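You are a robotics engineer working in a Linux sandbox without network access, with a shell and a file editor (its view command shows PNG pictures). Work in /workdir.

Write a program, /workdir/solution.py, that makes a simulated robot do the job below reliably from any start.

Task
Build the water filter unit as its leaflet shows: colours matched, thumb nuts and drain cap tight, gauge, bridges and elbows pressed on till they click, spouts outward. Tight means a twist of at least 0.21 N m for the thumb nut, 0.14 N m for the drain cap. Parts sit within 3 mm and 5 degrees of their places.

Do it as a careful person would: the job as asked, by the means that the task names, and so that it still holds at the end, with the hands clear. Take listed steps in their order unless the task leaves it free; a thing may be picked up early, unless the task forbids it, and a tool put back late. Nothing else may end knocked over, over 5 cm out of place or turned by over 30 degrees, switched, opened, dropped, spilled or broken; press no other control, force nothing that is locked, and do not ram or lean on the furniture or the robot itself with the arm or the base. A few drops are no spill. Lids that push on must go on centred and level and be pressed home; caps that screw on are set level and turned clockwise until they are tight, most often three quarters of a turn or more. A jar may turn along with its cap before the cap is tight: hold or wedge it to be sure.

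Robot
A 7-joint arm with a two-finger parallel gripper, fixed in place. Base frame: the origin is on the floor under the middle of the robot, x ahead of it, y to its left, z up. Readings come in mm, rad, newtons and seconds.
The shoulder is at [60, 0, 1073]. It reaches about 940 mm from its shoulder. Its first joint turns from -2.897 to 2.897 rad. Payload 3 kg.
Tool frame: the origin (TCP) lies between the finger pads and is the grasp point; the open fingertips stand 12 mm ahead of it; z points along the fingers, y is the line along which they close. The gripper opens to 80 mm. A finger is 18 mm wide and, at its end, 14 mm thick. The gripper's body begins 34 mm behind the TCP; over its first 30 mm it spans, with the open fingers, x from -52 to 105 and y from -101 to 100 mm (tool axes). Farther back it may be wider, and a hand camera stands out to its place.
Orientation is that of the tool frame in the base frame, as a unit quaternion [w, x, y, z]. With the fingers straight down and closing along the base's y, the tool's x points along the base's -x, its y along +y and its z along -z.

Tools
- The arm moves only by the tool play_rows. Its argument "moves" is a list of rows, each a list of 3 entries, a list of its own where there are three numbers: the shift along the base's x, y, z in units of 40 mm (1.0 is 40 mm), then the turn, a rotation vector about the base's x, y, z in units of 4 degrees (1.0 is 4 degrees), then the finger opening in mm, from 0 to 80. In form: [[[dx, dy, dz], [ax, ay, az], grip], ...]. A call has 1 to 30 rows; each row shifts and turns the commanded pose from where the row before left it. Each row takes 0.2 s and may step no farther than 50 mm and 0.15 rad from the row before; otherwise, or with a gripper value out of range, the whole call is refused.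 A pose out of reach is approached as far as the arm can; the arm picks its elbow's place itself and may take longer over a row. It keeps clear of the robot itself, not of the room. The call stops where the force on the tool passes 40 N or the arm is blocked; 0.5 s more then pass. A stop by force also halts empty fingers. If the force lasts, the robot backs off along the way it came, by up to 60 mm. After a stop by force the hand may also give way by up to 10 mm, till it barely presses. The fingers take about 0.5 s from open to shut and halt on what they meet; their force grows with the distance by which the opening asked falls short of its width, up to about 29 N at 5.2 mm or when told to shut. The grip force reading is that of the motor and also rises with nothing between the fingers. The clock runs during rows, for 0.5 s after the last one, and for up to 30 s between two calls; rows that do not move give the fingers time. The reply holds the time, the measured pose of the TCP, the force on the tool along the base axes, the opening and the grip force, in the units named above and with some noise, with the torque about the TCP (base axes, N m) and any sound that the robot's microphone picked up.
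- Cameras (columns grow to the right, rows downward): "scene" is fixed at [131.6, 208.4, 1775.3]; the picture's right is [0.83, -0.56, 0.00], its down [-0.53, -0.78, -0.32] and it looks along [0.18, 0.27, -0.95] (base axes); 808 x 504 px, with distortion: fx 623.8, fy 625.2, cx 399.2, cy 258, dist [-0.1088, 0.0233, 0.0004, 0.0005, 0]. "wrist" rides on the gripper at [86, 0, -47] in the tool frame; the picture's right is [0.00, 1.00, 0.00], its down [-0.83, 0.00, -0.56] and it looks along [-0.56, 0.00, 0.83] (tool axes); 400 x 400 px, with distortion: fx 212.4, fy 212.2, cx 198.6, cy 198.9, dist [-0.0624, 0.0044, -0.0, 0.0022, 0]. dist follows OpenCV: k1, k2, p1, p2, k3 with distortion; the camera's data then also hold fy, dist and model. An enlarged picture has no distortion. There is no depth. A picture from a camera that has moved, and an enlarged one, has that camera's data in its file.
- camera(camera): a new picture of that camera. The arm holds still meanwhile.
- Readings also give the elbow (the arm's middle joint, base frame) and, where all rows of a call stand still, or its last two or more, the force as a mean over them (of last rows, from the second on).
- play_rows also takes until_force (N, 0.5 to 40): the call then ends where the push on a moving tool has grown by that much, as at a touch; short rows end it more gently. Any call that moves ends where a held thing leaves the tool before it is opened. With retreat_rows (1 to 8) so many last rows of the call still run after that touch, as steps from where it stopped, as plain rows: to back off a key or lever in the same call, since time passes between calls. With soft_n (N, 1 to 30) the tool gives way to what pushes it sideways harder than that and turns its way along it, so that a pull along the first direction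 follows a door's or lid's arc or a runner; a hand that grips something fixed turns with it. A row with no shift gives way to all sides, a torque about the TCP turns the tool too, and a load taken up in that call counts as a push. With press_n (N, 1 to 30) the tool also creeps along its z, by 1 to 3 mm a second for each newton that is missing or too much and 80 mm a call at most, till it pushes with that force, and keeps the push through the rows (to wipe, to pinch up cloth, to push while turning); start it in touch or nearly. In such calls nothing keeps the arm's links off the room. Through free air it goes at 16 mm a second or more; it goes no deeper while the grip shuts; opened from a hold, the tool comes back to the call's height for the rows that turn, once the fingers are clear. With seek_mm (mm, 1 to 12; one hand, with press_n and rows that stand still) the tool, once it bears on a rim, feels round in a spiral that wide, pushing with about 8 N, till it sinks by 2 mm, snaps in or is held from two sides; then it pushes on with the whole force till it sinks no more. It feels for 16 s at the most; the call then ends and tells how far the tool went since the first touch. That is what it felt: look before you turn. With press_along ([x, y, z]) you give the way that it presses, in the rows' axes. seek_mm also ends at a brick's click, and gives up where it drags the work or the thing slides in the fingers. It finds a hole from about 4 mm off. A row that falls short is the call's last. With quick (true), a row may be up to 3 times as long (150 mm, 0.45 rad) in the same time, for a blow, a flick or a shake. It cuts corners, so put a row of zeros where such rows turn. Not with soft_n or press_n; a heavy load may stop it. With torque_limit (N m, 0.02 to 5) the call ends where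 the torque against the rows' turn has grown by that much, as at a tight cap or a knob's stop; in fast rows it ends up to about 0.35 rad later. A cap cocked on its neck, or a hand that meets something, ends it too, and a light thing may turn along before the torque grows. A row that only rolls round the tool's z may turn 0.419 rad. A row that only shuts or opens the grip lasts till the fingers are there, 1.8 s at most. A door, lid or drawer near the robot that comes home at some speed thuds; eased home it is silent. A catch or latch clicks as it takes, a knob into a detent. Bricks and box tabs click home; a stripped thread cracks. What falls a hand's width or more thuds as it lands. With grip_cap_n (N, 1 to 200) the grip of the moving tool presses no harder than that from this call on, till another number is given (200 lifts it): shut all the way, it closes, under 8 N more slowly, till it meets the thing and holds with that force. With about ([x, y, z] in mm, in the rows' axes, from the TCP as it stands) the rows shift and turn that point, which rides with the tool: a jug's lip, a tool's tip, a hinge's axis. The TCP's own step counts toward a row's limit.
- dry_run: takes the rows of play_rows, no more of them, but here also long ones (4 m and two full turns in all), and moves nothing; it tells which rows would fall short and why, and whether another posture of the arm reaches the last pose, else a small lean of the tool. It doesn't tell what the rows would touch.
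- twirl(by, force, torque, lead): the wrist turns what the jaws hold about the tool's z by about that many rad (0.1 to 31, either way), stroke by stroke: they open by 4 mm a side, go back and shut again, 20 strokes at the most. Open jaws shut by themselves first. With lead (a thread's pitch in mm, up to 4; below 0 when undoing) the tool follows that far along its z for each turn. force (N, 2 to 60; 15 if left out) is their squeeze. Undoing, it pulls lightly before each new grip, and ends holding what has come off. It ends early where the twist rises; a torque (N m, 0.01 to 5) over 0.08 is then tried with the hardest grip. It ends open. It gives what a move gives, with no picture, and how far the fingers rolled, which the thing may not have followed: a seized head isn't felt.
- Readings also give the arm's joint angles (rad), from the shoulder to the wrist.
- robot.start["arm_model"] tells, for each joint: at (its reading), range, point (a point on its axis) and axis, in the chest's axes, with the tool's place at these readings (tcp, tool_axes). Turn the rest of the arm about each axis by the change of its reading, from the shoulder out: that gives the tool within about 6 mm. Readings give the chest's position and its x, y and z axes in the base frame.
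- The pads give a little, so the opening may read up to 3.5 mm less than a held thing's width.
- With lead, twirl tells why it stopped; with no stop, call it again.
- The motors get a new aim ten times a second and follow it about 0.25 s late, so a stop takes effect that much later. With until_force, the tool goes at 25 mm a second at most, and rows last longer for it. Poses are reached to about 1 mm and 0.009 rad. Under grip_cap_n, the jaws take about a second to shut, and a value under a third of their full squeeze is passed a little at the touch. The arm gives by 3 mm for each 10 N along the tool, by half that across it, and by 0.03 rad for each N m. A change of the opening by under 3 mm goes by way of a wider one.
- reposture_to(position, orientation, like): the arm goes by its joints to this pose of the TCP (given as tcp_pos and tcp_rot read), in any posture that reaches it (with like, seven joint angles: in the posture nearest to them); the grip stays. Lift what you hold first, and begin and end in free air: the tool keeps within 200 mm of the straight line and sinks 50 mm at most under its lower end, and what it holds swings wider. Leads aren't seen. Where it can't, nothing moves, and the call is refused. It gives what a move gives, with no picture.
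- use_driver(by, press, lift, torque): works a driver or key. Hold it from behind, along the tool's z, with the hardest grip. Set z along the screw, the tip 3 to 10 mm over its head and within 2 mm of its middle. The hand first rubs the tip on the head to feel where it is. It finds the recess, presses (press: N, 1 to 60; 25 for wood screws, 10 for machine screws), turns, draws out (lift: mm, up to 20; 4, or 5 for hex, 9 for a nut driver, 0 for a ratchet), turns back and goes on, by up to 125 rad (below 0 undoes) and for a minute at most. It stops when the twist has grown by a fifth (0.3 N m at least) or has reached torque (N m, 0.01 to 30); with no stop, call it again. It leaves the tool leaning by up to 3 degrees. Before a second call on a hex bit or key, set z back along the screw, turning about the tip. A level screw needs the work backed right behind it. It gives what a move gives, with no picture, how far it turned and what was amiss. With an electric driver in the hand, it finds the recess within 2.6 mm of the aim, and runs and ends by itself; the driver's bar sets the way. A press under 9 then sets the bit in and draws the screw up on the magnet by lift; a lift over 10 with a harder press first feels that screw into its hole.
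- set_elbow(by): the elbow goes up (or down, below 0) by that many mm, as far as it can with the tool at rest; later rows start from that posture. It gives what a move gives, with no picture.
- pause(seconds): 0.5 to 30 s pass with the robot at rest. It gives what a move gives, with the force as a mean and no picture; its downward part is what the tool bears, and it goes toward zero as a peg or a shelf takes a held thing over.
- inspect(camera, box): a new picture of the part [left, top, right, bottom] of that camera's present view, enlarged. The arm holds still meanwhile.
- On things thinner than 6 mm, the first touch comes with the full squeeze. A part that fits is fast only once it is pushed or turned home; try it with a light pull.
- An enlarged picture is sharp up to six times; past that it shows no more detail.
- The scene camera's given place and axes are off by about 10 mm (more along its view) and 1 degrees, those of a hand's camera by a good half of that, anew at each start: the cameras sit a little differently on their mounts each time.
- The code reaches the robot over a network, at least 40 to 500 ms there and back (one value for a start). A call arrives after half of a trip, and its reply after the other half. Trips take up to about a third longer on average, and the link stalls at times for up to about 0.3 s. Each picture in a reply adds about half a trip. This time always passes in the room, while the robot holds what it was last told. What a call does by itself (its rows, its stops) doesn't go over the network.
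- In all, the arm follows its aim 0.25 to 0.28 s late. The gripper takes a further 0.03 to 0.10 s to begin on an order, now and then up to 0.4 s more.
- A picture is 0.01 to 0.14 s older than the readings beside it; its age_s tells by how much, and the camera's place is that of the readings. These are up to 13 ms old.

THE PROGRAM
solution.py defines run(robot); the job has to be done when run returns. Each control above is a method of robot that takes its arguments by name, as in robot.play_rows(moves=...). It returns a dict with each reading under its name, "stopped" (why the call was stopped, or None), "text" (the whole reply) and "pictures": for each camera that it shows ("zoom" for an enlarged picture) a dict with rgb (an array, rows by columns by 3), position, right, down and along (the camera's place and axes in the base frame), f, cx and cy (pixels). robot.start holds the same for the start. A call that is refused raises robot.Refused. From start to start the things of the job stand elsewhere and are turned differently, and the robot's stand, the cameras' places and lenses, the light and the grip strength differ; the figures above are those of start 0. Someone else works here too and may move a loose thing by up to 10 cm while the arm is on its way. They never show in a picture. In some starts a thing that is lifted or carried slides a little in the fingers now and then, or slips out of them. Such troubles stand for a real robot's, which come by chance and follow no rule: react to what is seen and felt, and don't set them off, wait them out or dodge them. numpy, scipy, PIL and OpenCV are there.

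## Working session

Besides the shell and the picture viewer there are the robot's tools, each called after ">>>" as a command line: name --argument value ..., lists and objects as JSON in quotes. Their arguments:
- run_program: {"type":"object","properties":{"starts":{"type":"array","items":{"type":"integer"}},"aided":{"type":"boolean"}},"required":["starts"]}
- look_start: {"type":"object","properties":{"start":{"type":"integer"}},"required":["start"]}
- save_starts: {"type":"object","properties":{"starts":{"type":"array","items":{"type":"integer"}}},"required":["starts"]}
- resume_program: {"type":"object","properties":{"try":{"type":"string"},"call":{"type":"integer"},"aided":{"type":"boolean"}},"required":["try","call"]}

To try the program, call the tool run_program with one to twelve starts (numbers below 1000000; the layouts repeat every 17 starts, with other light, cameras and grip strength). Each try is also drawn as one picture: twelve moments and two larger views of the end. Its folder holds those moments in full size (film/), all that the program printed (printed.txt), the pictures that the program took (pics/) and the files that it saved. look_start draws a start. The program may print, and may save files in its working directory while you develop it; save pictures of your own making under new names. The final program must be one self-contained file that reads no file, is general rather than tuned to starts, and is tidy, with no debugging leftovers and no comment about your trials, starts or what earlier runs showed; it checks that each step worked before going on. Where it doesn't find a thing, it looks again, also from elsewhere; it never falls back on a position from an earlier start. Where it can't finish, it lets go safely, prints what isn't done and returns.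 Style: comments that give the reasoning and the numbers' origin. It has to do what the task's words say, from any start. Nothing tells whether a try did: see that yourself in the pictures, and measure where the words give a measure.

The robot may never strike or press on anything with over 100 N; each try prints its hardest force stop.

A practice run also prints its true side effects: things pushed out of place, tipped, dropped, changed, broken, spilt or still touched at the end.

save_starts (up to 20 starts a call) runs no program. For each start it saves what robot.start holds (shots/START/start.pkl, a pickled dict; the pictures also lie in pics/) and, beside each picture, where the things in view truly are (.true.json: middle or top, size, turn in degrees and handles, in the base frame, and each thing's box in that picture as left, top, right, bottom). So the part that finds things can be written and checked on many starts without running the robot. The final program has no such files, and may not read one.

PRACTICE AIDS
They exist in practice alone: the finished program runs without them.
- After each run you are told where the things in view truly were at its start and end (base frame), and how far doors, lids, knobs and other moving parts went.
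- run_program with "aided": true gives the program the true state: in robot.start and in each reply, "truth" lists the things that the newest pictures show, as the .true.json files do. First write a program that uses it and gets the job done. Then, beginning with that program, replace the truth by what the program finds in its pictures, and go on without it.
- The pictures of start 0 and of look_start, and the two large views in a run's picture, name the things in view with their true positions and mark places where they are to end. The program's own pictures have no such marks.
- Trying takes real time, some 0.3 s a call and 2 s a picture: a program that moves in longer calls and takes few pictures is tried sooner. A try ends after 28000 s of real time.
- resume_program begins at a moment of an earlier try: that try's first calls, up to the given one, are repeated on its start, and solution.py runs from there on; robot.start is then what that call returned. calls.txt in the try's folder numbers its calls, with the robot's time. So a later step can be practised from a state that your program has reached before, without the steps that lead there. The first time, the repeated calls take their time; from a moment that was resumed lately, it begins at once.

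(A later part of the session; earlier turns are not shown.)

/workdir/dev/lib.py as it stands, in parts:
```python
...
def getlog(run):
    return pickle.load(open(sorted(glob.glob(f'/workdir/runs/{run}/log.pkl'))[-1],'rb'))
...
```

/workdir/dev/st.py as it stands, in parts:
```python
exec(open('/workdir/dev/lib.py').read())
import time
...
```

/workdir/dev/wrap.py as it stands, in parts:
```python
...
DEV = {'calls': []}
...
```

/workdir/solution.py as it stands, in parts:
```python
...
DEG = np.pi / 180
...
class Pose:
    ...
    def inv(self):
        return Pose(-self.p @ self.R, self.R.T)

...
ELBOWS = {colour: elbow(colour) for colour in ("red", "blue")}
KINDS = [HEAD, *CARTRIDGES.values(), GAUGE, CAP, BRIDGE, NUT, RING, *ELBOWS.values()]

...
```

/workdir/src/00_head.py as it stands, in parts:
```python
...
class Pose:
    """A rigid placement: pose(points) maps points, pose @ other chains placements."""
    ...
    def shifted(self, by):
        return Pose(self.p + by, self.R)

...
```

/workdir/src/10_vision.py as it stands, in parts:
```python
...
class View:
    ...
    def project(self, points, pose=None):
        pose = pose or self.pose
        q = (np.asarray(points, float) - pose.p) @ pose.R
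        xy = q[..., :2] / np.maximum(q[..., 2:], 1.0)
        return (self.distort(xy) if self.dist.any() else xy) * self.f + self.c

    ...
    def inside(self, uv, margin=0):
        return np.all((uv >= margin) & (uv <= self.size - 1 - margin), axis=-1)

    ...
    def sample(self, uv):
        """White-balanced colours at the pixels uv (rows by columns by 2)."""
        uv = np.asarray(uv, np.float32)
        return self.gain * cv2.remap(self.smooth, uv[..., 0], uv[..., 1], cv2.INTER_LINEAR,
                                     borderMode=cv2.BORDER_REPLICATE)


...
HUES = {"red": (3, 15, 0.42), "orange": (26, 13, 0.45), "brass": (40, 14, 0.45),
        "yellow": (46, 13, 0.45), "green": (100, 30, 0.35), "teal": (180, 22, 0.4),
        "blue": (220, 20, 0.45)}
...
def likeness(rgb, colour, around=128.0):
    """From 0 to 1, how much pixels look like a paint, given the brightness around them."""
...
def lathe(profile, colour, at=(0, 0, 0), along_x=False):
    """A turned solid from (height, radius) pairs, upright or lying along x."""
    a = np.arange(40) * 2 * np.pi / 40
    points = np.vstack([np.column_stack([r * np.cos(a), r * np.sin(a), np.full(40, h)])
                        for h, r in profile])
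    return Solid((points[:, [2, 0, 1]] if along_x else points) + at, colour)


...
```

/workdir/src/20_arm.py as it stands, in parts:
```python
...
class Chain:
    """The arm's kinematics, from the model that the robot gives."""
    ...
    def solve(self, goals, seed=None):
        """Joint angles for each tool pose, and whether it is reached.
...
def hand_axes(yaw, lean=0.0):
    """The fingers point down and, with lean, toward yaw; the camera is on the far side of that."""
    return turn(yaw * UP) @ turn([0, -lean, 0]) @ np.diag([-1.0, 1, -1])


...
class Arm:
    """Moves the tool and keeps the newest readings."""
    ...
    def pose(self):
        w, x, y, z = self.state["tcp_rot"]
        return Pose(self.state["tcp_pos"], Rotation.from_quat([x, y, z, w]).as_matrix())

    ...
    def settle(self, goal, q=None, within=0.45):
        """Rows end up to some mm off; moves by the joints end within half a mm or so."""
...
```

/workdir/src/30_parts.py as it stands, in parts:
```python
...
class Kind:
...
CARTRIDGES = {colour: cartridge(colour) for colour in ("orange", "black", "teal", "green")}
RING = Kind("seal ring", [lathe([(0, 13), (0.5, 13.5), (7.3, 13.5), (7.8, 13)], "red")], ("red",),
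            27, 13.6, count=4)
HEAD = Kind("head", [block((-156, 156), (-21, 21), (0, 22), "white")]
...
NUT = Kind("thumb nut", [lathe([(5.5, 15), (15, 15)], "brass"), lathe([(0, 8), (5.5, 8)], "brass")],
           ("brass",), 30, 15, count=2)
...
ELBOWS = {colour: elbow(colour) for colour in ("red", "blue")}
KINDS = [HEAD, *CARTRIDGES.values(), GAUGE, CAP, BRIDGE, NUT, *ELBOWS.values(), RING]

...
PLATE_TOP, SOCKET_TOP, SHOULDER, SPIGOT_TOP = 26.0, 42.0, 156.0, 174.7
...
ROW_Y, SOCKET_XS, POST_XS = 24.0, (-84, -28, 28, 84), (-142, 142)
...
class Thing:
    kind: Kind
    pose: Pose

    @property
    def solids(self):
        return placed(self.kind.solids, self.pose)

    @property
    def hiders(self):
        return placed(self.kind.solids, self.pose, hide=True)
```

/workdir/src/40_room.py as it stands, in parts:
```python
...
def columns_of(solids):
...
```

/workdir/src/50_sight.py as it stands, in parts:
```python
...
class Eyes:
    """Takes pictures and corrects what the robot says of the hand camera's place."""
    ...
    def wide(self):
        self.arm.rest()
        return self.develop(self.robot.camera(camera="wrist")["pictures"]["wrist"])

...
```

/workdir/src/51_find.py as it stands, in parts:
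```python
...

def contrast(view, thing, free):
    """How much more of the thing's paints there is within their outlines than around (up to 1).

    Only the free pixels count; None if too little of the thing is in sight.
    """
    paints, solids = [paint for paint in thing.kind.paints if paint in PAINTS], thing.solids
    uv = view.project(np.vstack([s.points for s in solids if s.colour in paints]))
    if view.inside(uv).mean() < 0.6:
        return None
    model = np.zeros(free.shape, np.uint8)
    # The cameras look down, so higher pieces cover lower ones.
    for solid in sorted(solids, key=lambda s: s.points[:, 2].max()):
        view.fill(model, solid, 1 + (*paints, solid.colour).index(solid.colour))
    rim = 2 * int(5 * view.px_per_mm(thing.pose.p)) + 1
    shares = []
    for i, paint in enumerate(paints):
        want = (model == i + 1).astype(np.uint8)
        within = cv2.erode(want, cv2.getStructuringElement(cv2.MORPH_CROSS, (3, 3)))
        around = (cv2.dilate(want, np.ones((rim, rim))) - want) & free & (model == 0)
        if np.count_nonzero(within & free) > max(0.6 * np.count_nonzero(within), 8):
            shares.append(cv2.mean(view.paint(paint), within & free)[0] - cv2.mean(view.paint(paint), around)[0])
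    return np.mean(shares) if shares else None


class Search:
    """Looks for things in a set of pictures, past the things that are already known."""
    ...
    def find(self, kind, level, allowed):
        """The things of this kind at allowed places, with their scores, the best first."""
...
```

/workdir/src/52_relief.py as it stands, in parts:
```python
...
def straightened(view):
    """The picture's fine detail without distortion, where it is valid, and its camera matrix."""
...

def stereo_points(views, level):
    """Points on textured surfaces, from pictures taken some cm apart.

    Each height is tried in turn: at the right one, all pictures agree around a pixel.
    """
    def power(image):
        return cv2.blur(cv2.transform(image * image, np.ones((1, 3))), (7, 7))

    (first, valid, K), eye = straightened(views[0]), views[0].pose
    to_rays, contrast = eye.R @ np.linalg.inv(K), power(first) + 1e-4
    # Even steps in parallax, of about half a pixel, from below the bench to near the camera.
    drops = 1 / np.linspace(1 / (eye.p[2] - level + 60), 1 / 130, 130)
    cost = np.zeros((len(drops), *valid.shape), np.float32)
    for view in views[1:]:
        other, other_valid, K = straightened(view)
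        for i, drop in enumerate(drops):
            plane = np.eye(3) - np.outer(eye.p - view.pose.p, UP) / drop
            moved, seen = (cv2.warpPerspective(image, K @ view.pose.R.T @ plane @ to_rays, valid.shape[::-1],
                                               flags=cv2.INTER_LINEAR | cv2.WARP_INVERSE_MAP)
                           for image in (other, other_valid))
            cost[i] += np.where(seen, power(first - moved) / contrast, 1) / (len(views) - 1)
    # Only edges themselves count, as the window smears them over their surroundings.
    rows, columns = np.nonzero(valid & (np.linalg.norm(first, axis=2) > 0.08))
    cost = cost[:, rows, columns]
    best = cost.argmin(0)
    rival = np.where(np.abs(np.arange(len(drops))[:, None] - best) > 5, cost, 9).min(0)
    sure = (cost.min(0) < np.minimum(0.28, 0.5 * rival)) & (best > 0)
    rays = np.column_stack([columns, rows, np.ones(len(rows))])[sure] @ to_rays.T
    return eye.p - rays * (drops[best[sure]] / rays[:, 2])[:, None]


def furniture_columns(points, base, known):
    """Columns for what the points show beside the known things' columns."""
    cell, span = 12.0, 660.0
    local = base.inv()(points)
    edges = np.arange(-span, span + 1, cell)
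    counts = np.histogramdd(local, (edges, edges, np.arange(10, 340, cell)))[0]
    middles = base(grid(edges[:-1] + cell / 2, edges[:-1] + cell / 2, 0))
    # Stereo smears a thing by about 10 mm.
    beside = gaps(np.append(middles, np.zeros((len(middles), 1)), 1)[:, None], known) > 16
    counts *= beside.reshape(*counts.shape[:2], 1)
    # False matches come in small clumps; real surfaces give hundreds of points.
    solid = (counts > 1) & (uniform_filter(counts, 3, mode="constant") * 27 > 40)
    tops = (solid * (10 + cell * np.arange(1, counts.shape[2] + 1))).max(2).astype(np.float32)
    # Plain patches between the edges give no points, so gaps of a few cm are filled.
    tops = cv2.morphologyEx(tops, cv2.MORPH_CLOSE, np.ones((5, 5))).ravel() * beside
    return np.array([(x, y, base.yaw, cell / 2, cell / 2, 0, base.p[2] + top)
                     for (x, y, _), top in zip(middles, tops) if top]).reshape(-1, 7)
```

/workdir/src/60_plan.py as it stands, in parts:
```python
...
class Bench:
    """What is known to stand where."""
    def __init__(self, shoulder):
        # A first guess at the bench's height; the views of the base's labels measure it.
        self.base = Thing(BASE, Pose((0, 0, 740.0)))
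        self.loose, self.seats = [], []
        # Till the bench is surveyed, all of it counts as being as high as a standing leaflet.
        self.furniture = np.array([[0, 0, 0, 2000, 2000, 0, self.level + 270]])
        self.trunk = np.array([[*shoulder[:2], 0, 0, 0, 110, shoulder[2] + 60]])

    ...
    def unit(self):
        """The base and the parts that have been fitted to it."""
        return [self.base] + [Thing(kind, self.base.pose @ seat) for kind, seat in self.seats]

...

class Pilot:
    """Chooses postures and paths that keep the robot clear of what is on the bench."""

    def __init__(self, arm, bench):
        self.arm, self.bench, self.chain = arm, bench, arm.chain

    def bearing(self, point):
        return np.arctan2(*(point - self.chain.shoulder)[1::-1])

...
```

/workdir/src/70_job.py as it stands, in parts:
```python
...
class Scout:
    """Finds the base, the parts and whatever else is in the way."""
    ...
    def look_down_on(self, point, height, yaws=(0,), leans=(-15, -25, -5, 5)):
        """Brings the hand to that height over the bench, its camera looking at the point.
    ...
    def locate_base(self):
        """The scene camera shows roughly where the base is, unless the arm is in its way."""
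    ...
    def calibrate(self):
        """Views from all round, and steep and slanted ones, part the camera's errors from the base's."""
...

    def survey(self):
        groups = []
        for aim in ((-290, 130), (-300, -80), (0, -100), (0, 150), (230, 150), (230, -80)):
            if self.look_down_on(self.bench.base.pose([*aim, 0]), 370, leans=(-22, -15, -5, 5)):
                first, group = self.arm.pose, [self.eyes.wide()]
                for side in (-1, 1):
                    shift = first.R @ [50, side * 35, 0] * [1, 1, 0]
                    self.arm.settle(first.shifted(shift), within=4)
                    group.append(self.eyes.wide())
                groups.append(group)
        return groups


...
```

View /workdir/dev/t.png

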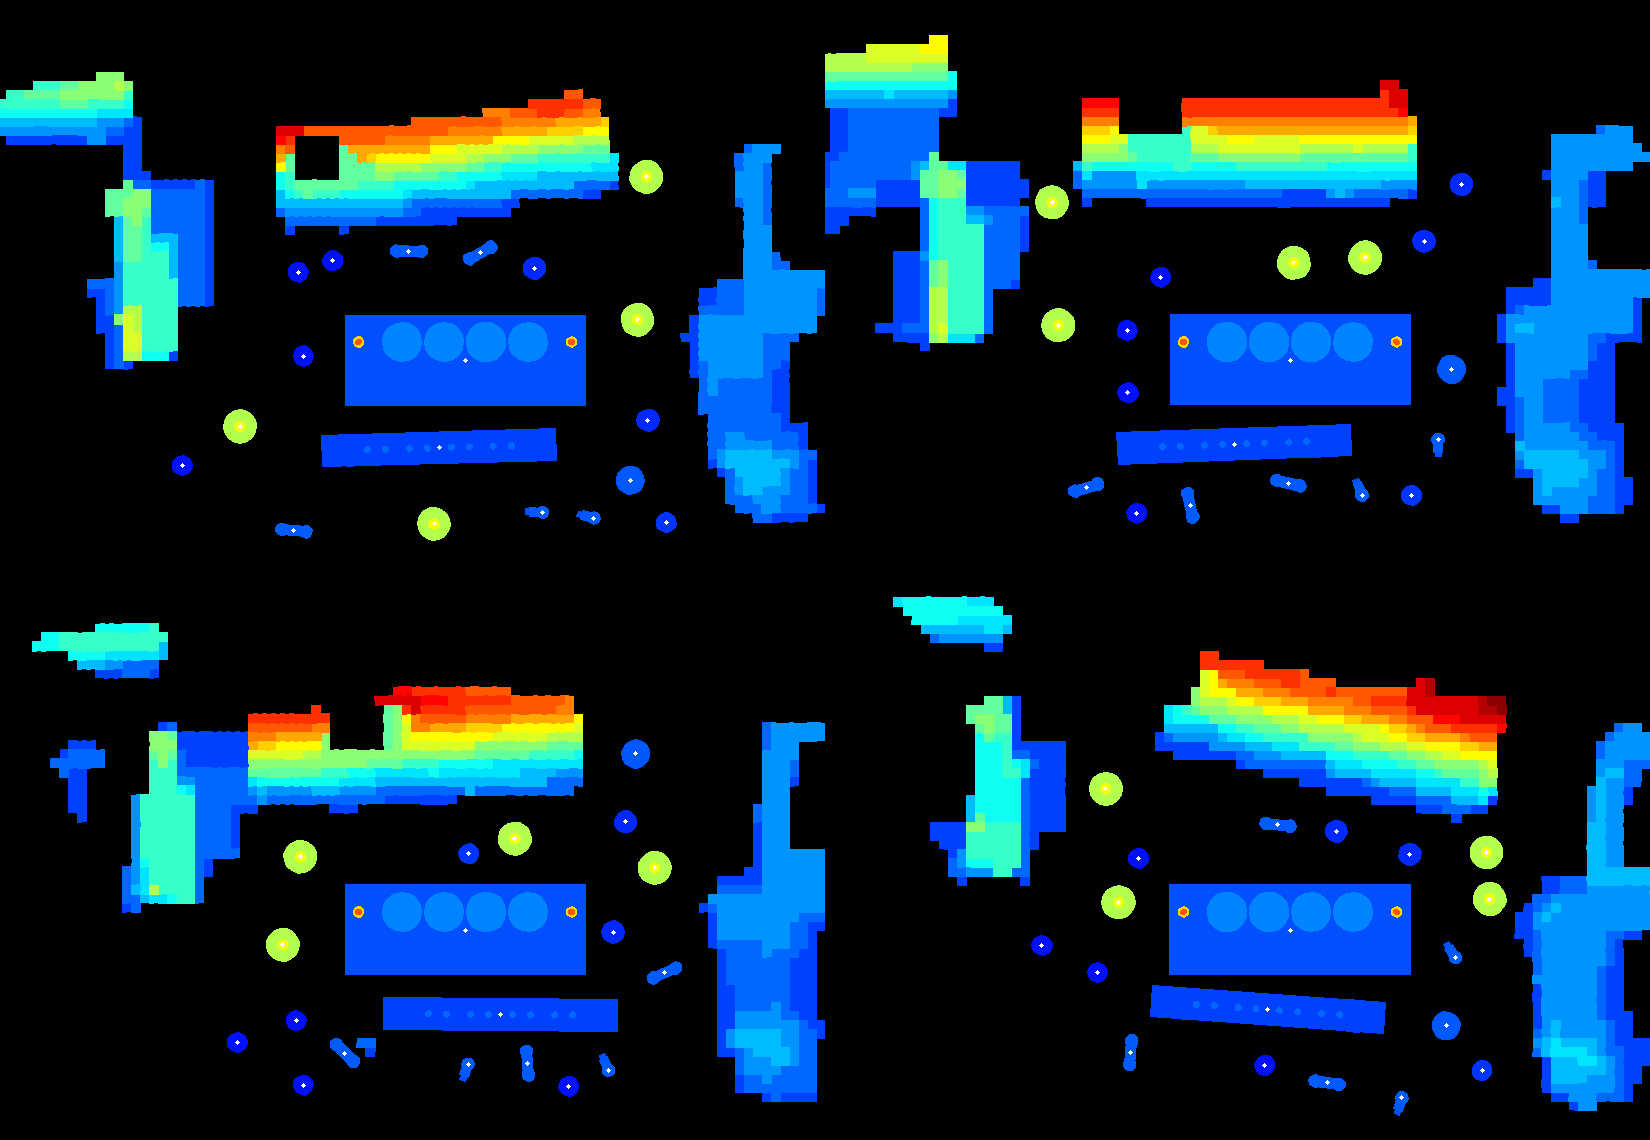

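```bash
cd /workdir
sed -n '/^def run/,$p' runs/015_start0/solution.py | head -70; cat runs/015_start0/printed.txt | cut -c1-220 | head -50; sed -n '/^def /p' dev/exp2.py
```

```text
def run(robot):
    x=X(robot); x.grip=0
    def truth():
        r=robot.inspect(camera='wrist',box=[100,100,300,300])
        print('      ',[(t['centre'],t['yaw']) for t in r['truth'] if t['name']=='thumb nut' and t['centre'][2]>800] if isinstance(r['truth'],list) else r['truth'])
    p=B([141.4,24.3,203])
    def regrip(y0,z=203):
        p[2]=740+z
        x.setgrip(42); x.go([*x.pose.p[:2],p[2]],say='up'); x.go(p,hand(y0),say='back'); x.fine(p,hand(y0)); x.setgrip(0,'regrip')
    truth(); regrip(50); truth()
    for i in range(9):
        r=x.roll(-60,6,'turn',press_n=2,torque_limit=.12); truth()
        if r['stopped']: break
        if i%2: regrip(50); truth()
    for lim in (.15,.2,.25,.3,.35,.4,.5):
        regrip(50); truth()
        r=x.roll(-45,30,f'lim {lim}',torque_limit=lim); truth()
    for lim in (.3,.4,.5):
        regrip(50,200.3); truth()
        r=x.roll(-45,30,f'low lim {lim}',torque_limit=lim); truth()
    x.setgrip(42)
       [([526.0, 346.0, 935.0], -165.0)]
up t 669.9 [140.91  24.58 202.7 ] yaw 58.5 F [0.6, 0.2, 0.3] T [-0.02, 0.0, -0.01] w 41.4 0.1 
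back t 675.5 [141.11  24.94 202.3 ] yaw -129.6 F [-0.3, 0.0, 0.5] T [0.01, -0.02, -0.02] w 41.4 0.1 
  fine 1 [-0.32 -0.15  0.3 ] [ 0.06  0.15 -0.2 ]
regrip t 678.3 [141.44  23.97 203.3 ] yaw -130.2 F [0.19, -0.31, 0.01] T [0.0, -0.02, 0.0] w 29.1 28.9 
       [([526.0, 346.0, 935.0], -165.0)]
turn t 680.4 [140.48  24.7  203.1 ] yaw 169.9 F [-1.1, 0.8, -0.1] T [0.03, 0.01, 0.05] w 29.1 29.2 
       [([526.0, 346.0, 935.0], 135.0)]
turn t 682.3 [140.65  25.63 202.8 ] yaw 110.0 F [-1.4, 3.9, 2.5] T [-0.06, 0.07, -0.02] w 29.1 28.7 
       [([526.0, 346.0, 935.0], 75.0)]
up t 684.7 [141.9   24.63 202.9 ] yaw 109.8 F [0.0, -0.1, 0.1] T [0.03, 0.02, -0.01] w 42.1 0.1 
back t 688.9 [141.25  23.61 202.2 ] yaw -129.8 F [0.1, -0.7, -0.6] T [0.0, -0.04, -0.01] w 42.1 0.1 
  fine 3 [0.18 0.45 0.2 ] [0.   0.   0.05]
regrip t 693.4 [141.26  24.67 203.2 ] yaw -129.9 F [0.65, -0.31, 0.19] T [-0.01, -0.01, -0.01] w 28.9 29.1 
       [([526.0, 346.0, 935.0], 75.0)]
turn t 695.3 [140.96  24.94 202.9 ] yaw 170.0 F [-0.2, 0.6, 2.6] T [-0.06, -0.03, -0.02] w 28.9 29.0 
       [([526.0, 346.0, 934.0], 14.0)]
turn t 697.3 [140.87  25.43 202.7 ] yaw 109.7 F [2.0, 2.4, 2.0] T [-0.08, 0.01, 0.01] w 28.9 28.3 
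       [([526.0, 346.0, 934.0], -46.0)]
up t 699.2 [141.09  25.23 203.  ] yaw 110.2 F [0.4, -0.3, 0.6] T [0.01, -0.02, 0.0] w 42.1 0.1 
back t 703.4 [141.9   24.63 203.3 ] yaw -130.1 F [-0.3, 0.6, -0.2] T [0.04, 0.0, -0.01] w 42.1 0.0 
  fine 3 [-0.02  0.55  0.1 ] [0.16 0.2  0.16]
regrip t 708.0 [141.33  24.74 203.3 ] yaw -129.9 F [-0.05, 0.02, 0.13] T [-0.02, -0.01, -0.03] w 29.2 29.0 
       [([526.0, 346.0, 934.0], -46.0)]
turn t 709.9 [140.82  24.93 203.  ] yaw 169.9 F [-1.2, 1.2, 3.0] T [-0.01, 0.0, -0.03] w 29.2 29.0 
       [([526.0, 346.0, 934.0], -106.0)]
turn t 711.4 [140.47  24.98 202.7 ] yaw 146.3 F [-1.2, 0.9, 0.1] T [0.02, 0.09, 0.05] w 28.8 29.2 ['stopped in row 4: the torque grew by the amount asked; the commanded pose is now the measured one']
       [([526.0, 346.0, 934.0], -135.0)]
up t 713.3 [140.68  24.92 202.8 ] yaw 146.3 F [0.9, 0.0, 0.1] T [-0.01, -0.03, 0.02] w 41.7 0.0 
back t 716.6 [140.18  23.76 202.3 ] yaw -129.9 F [-0.7, 0.5, -0.4] T [-0.03, -0.02, 0.05] w 41.7 0.0 
  fine 3 [0.08 0.35 0.1 ] [-0.05  0.1  -0.1 ]
regrip t 721.2 [141.4   24.68 203.2 ] yaw -130.1 F [0.94, -0.44, 0.12] T [0.02, -0.07, 0.01] w 29.1 28.9 
       [([526.0, 346.0, 934.0], -135.0)]
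lim 0.15 t 722.3 [141.41  24.54 203.2 ] yaw -130.6 F [0.3, -0.7, -0.3] T [-0.04, -0.02, -0.1] w 29.1 28.9 ['stopped in row 2: the torque grew by the amount asked; the commanded pose is now the measured one']
       [([526.0, 346.0, 934.0], -137.0)]
up t 724.3 [141.34  24.6  203.2 ] yaw -130.5 F [0.2, -0.7, 0.1] T [-0.02, 0.01, 0.01] w 42.2 0.1 
back t 725.1 [141.34  24.46 202.  ] yaw -129.9 F [0.2, -0.7, -1.0] T [-0.01, 0.04, -0.01] w 42.2 0.0 
  fine 0 [0.18 0.15 0.2 ] [-0.05  0.1   0.05]
regrip t 727.5 [141.41  24.54 203.  ] yaw -129.9 F [0.02, 0.03, 0.09] T [0.11, 0.06, -0.04] w 29.5 29.0 
       [([526.0, 346.0, 934.0], -137.0)]
lim 0.2 t 728.5 [141.41  24.54 203.  ] yaw -130.5 F [0.1, 0.2, 0.3] T [0.07, 0.03, -0.11] w 29.5 29.1 ['stopped in row 2: the torque grew by the amount asked; the commanded pose is now the measured one']
       [([526.0, 346.0, 934.0], -138.0)]
up t 730.5 [141.41  24.54 203.  ] yaw -130.3 F [0.13, 0.27, 0.2] T [0.02, 0.02, -0.04] w 42.1 0.1 
back t 731.2 [141.41  24.54 203.  ] yaw -129.7 F [-0.7, -0.2, 0.0] T [0.04, -0.01, -0.03] w 42.1 0.1 
  fine 0 [0.08 0.15 0.  ] [-0.1  -0.05  0.31]
regrip t 733.1 [141.42  24.4  203.  ] yaw -130.1 F [-0.1, -0.07, 0.3] T [0.1, 0.07, -0.05] w 29.1 29.1 
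       [([526.0, 346.0, 934.0], -138.0)]
lim 0.25 t 734.3 [141.41  24.54 203.  ] yaw -130.5 F [-0.3, -0.5, -0.3] T [-0.1, -0.07, -0.05] w 29.1 29.4 ['stopped in row 3: the torque grew by the amount asked; the commanded pose is now the measured one']
       [([526.0, 346.0, 934.0], -140.0)]
up t 736.3 [141.34  24.46 203.  ] yaw -130.3 F [0.15, -0.04, -0.11] T [-0.02, 0.0, 0.0] w 41.6 0.0 
def hand(yaw): return turn(yaw*DEG*UP)@np.diag([-1.,1,-1])
```

```bash
cd /workdir && python3 - <<'EOF'
exec(open('/workdir/dev/lib.py').read())
L=getlog('017_start0')
n=0
for name,kw,r,w in L['calls'][:14]:
    print(name,r.get('time_s'),w[:3],r['text'][:150].replace('\n',' | '))
print(len(L['calls']),L['calls'][-1][2].get('time_s'))
c=Chain(L['calls'][0][2]); print(c.low,c.high,c.zero)
for yaw in range(0,360,45):
    q,ok=c.solve([Pose((600,0,800),hand_axes(yaw*DEG))]); print(yaw,q,ok)
EOF
```

```text
start 0.0 ['run', '<module>', '_run_code'] time_s: 0.0 | tcp_pos: [18.8, 384.4, 1015.0] | tcp_rot: [0.0, 0.0, 1.0, 0.0] | force: [-0.7, 0.9, -0.4] | torque: [0.0, 0.02, 0.0] | width: 79.9 | grasp_force: 0.
play_rows 0.9 ['call', '<genexpr>', 'play'] time_s: 0.9 | tcp_pos: [18.8, 384.4, 1015.1] | tcp_rot: [0.0, 0.0, 1.0, 0.0] | force: [0.3, -0.2, -1.0] | mean force: [-0.05, -0.11, -0.26] | torque: [-0.02, -0
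play_rows 2.1 ['call', '<genexpr>', 'play'] time_s: 2.1 | tcp_pos: [17.5, 385.8, 1090.0] | tcp_rot: [0.0, 0.0, 1.0, 0.0] | force: [0.5, -0.2, 0.0] | torque: [-0.05, 0.03, -0.04] | width: 79.9 | grasp_force:
play_rows 5.7 ['call', '<genexpr>', 'play'] time_s: 5.7 | tcp_pos: [357.6, 377.5, 1090.3] | tcp_rot: [-0.119, -0.434, 0.891, -0.059] | force: [0.5, 0.2, 0.6] | torque: [-0.04, 0.0, -0.03] | width: 79.9 | gr
reposture_to 6.5 ['call', 'settle', 'travel'] time_s: 6.5 | tcp_pos: [357.2, 377.9, 1090.3] | tcp_rot: [-0.117, -0.433, 0.892, -0.06] | force: [0.3, -0.6, 0.0] | torque: [-0.01, -0.01, 0.03] | width: 79.9 | g
pause 7.7 ['call', 'rest', 'wide'] time_s: 7.7 | tcp_pos: [357.2, 377.9, 1090.3] | tcp_rot: [-0.118, -0.432, 0.892, -0.059] | force: [-0.2, -0.3, 0.1] | mean force: [-0.2, -0.08, -0.05] | torque:
camera None ['wide', 'locate_base', 'run'] taken
play_rows 10.7 ['call', '<genexpr>', 'play'] time_s: 10.7 | tcp_pos: [410.6, 439.6, 1090.5] | tcp_rot: [-0.261, -0.415, 0.863, -0.125] | force: [0.4, -0.5, 0.8] | torque: [-0.04, 0.0, 0.02] | width: 79.9 | g
reposture_to 11.5 ['call', 'settle', 'travel'] time_s: 11.5 | tcp_pos: [409.9, 439.8, 1090.1] | tcp_rot: [-0.265, -0.414, 0.861, -0.127] | force: [-0.6, -0.5, -0.9] | torque: [0.01, -0.03, -0.01] | width: 79
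play_rows 12.3 ['call', '<genexpr>', 'play'] time_s: 12.3 | tcp_pos: [411.2, 439.3, 1058.6] | tcp_rot: [-0.264, -0.414, 0.862, -0.126] | force: [-0.1, 0.1, -0.4] | torque: [-0.03, -0.04, 0.0] | width: 79.9
pause 13.4 ['call', 'rest', 'zoom'] time_s: 13.4 | tcp_pos: [411.2, 439.5, 1057.9] | tcp_rot: [-0.264, -0.414, 0.862, -0.126] | force: [-0.7, -0.8, 1.0] | mean force: [0.03, 0.14, 0.06] | torque: 
inspect None ['zoom', 'calibrate', 'run'] 5.75 times; it has an f, cx and cy of its own
inspect None ['zoom', 'calibrate', 'run'] 5.68 times; it has an f, cx and cy of its own
play_rows 16.9 ['call', '<genexpr>', 'play'] time_s: 16.9 | tcp_pos: [309.3, 439.6, 1054.1] | tcp_rot: [-0.083, 0.203, 0.976, 0.014] | force: [0.0, 0.0, -0.6] | torque: [0.03, -0.02, -0.01] | width: 79.9 | g
100 None
[-2.86 -1.73 -2.86  0.1  -2.86 -0.58 -3.65] [2.86 1.73 2.86 3.04 2.86 3.12 2.08] [ 1.16 -0.48  0.52  2.65  0.29  0.94  1.45]
0 [[ 0.    0.46  0.    2.24  0.    0.44 -0.  ]] [ True]
45 [[ 0.    0.46  0.    2.24  0.    0.44 -0.79]] [ True]
90 [[ 0.    0.46  0.    2.24  0.    0.44 -1.57]] [ True]
135 [[ 0.    0.46  0.    2.24  0.    0.44 -2.36]] [ True]
180 [[ 0.    0.46  0.    2.24  0.    0.44 -3.14]] [ True]
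225 [[ 0.    0.46  0.    2.24 -0.    0.44 -3.45]] [False]
270 [[0.   0.46 0.   2.24 0.   0.44 1.57]] [ True]
315 [[0.   0.46 0.   2.24 0.   0.44 0.79]] [ True]
```

```bash
cd /workdir && python3 - <<'EOF'
p='/workdir/src/30_parts.py'; s=open(p).read()
s=s.replace('''RING = Kind("seal ring", [lathe([(0, 13), (0.5, 13.5), (7.3, 13.5), (7.8, 13)], "red")], ("red",),
            27, 13.6, count=4)''','''RING = Kind("seal ring", [lathe([(0, 13), (0.5, 13.5), (7.3, 13.5), (7.8, 13)], "red"),
                          lathe([(7.8, 7.5), (7.9, 7.5)], None)], ("red",), 27, 13.6, count=4)''')
s=s.replace("BRIDGE, NUT, *ELBOWS.values(), RING]","BRIDGE, NUT, RING, *ELBOWS.values()]")
open(p,'w').write(s)

p='/workdir/src/52_relief.py'; s=open(p).read()
s=s.replace('def stereo_points(views, level):','def stereo_points(views, level, free):')
s=s.replace('''"""Points on textured surfaces, from pictures taken some cm apart.
''','''"""Points on textured surfaces, for the first picture's free pixels, from others taken some cm off.
''')
s=s.replace("rows, columns = np.nonzero(valid & (np.linalg","rows, columns = np.nonzero(valid & free & (np.linalg")
s=s.replace('''    (first, valid, K), eye = straightened(views[0]), views[0].pose
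''','''    (first, valid, K), eye = straightened(views[0]), views[0].pose
    free = cv2.erode(cv2.undistort(free, K, views[0].dist), np.ones((7, 7)))
''')
s=s.replace("base.p[2] + top)","base.p[2] + 1.1 * top)").replace('''    return np.array([(x, y, base.yaw''','''    # Thin tips are often missed, hence a tenth more height.
    return np.array([(x, y, base.yaw''')
open(p,'w').write(s)

p='/workdir/src/60_plan.py'; s=open(p).read()
s=s.replace("self.loose, self.seats = [], []","self.loose, self.fitted = [], []")
old=s[s.index("    @property\n    def unit(self)"):s.index("class Pilot")]
new='''    def things(self, without=()):
        return [thing for thing in [self.base] + self.fitted + self.loose if thing not in without]

    def columns(self, without=(), extra=()):
        return np.vstack([self.furniture, self.trunk]
                         + [columns_of(thing.solids) for thing in self.things(without) + list(extra)])

    def move_base(self, pose):
        shift = pose @ self.base.pose.inv()
        for thing in [self.base] + self.fitted:
            thing.pose = shift @ thing.pose


'''
s=s.replace(old,new)
open(p,'w').write(s)

p='/workdir/src/70_job.py'; s=open(p).read()
s=s[:s.index("    def survey(self):")]+'''    def survey(self, yaws=(0,)):
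        """Pictures the bench all round the base, and finds the missing parts and the furniture."""
        bench, groups = self.bench, []
        for aim in ((-290, 130), (-300, -80), (0, -100), (230, -80), (230, 150), (130, 330), (0, 150), (-200, 330)):
            if self.look_down_on(bench.base.pose([*aim, 0]), 370, yaws, (-22, -15, -5, 5)):
                first, group = self.arm.pose, [self.eyes.wide()]
                # Two steps at right angles let edges of any direction show their parallax.
                for side in (-1, 1):
                    self.arm.settle(first.shifted(first.R @ [50, side * 35, 0] * [1, 1, 0]), within=4)
                    group.append(self.eyes.wide())
                groups.append(group)
        views = sum(groups, [])
        self.find_missing(views)
        free = Search(views, bench.things()).free
        points = np.vstack([stereo_points(group, bench.level, free[group[0]]) for group in groups])
        known = np.vstack([columns_of(thing.solids) for thing in bench.things()])
        bench.furniture = furniture_columns(points, bench.base.pose, known)
        return views

    def missing(self, kind):
        return kind.count - sum(thing.kind is kind for thing in self.bench.things())

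    def find_missing(self, views):
        def allowed(place):
            return np.linalg.norm(place - self.bench.base.pose.p) < 520

        for kind in KINDS:
            if self.missing(kind):
                found = Search(views, self.bench.things()).find(kind, self.bench.level, allowed)
                print(kind.name, [round(s, 2) for s, _ in found[:kind.count + 1]], end='; ')
                self.bench.loose += [thing for score, thing in found[:self.missing(kind)] if score > SURE]

    def socket_colours(self, views):
        """The cartridges' colours from IN to OUT; black is the socket that shows none of the others."""
        around = np.arange(24) * np.pi / 12
        rim = np.column_stack([25 * np.cos(around), 25 * np.sin(around), np.full(24, SOCKET_TOP)])
        votes = {}
        for x, colour in itertools.product(SOCKET_XS, CARTRIDGES):
            points = self.bench.base.pose(rim + [x, ROW_Y, 0])
            votes[x, colour] = colour in HUES and sum(
                likeness(view.sample(uv[None]), colour).mean()
                for view in views for uv in [view.project(points)] if view.inside(uv).all())
        return max(itertools.permutations(CARTRIDGES),
                   key=lambda order: sum(votes[pair] for pair in zip(SOCKET_XS, order)))


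def run(robot):
    arm = Arm(robot)
    scout = Scout(Eyes(robot, arm), Pilot(arm, Bench(arm.chain.shoulder)))
    scout.locate_base()
    scout.calibrate()
    print(scout.bench.base.pose.p, scout.bench.base.pose.yaw / DEG, scout.eyes.fix)
    DEV['survey'] = dict(base=(scout.bench.base.pose.p, scout.bench.base.pose.R), fix=scout.eyes.fix, offset=scout.eyes.offset, gain=scout.eyes.gain)
    views = scout.survey()
    print(scout.socket_colours(views), len(views))
    DEV['things'] = [(t.kind.name, t.pose.p, t.pose.R) for t in scout.bench.things()]
    DEV['furniture'] = scout.bench.furniture
'''
open(p,'w').write(s)
p='/workdir/src/51_find.py'; s=open(p).read()
s=s.replace('''def contrast(view''','''SURE = 0.62  # real parts score about 0.7 to 1, look-alikes in the leaflet or in shadows less


def contrast(view''',1)
open(p,'w').write(s)
EOF
python3 dev/fd.py 017_start1; dev/build.sh dev/wrap.py
```

```text
== 017_start1
 head 0.82(1.4,0°); orange 0.94(1.1) | 0.26[-466,66]; black  0.73(0.8) | 0.25[-306,172]; teal c 0.87(0.9); green  0.81(1.5) | 0.02[-276,19]; gauge 1.00(1.0) | 0.38[37,79]; drain  0.92(0.5) | 0.49[45,249]; bridge 0.89[-2,-164] 0.85(1.7,0°) 0.83(0.4,0°) | 0.43[165,149]; thumb  0.88(2.1) 0.85(1.6) | 0.30[382,297]; seal r 0.78(1.4) 0.75(1.8) 0.75(0.4) 0.73(1.2) | 0.28[97,-178]; red el 0.85[93,-173] | 0.33[-36,239]; blue e 0.86[196,-105] | 0.29[119,242];34.330289363861084
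1208 solution.py
```

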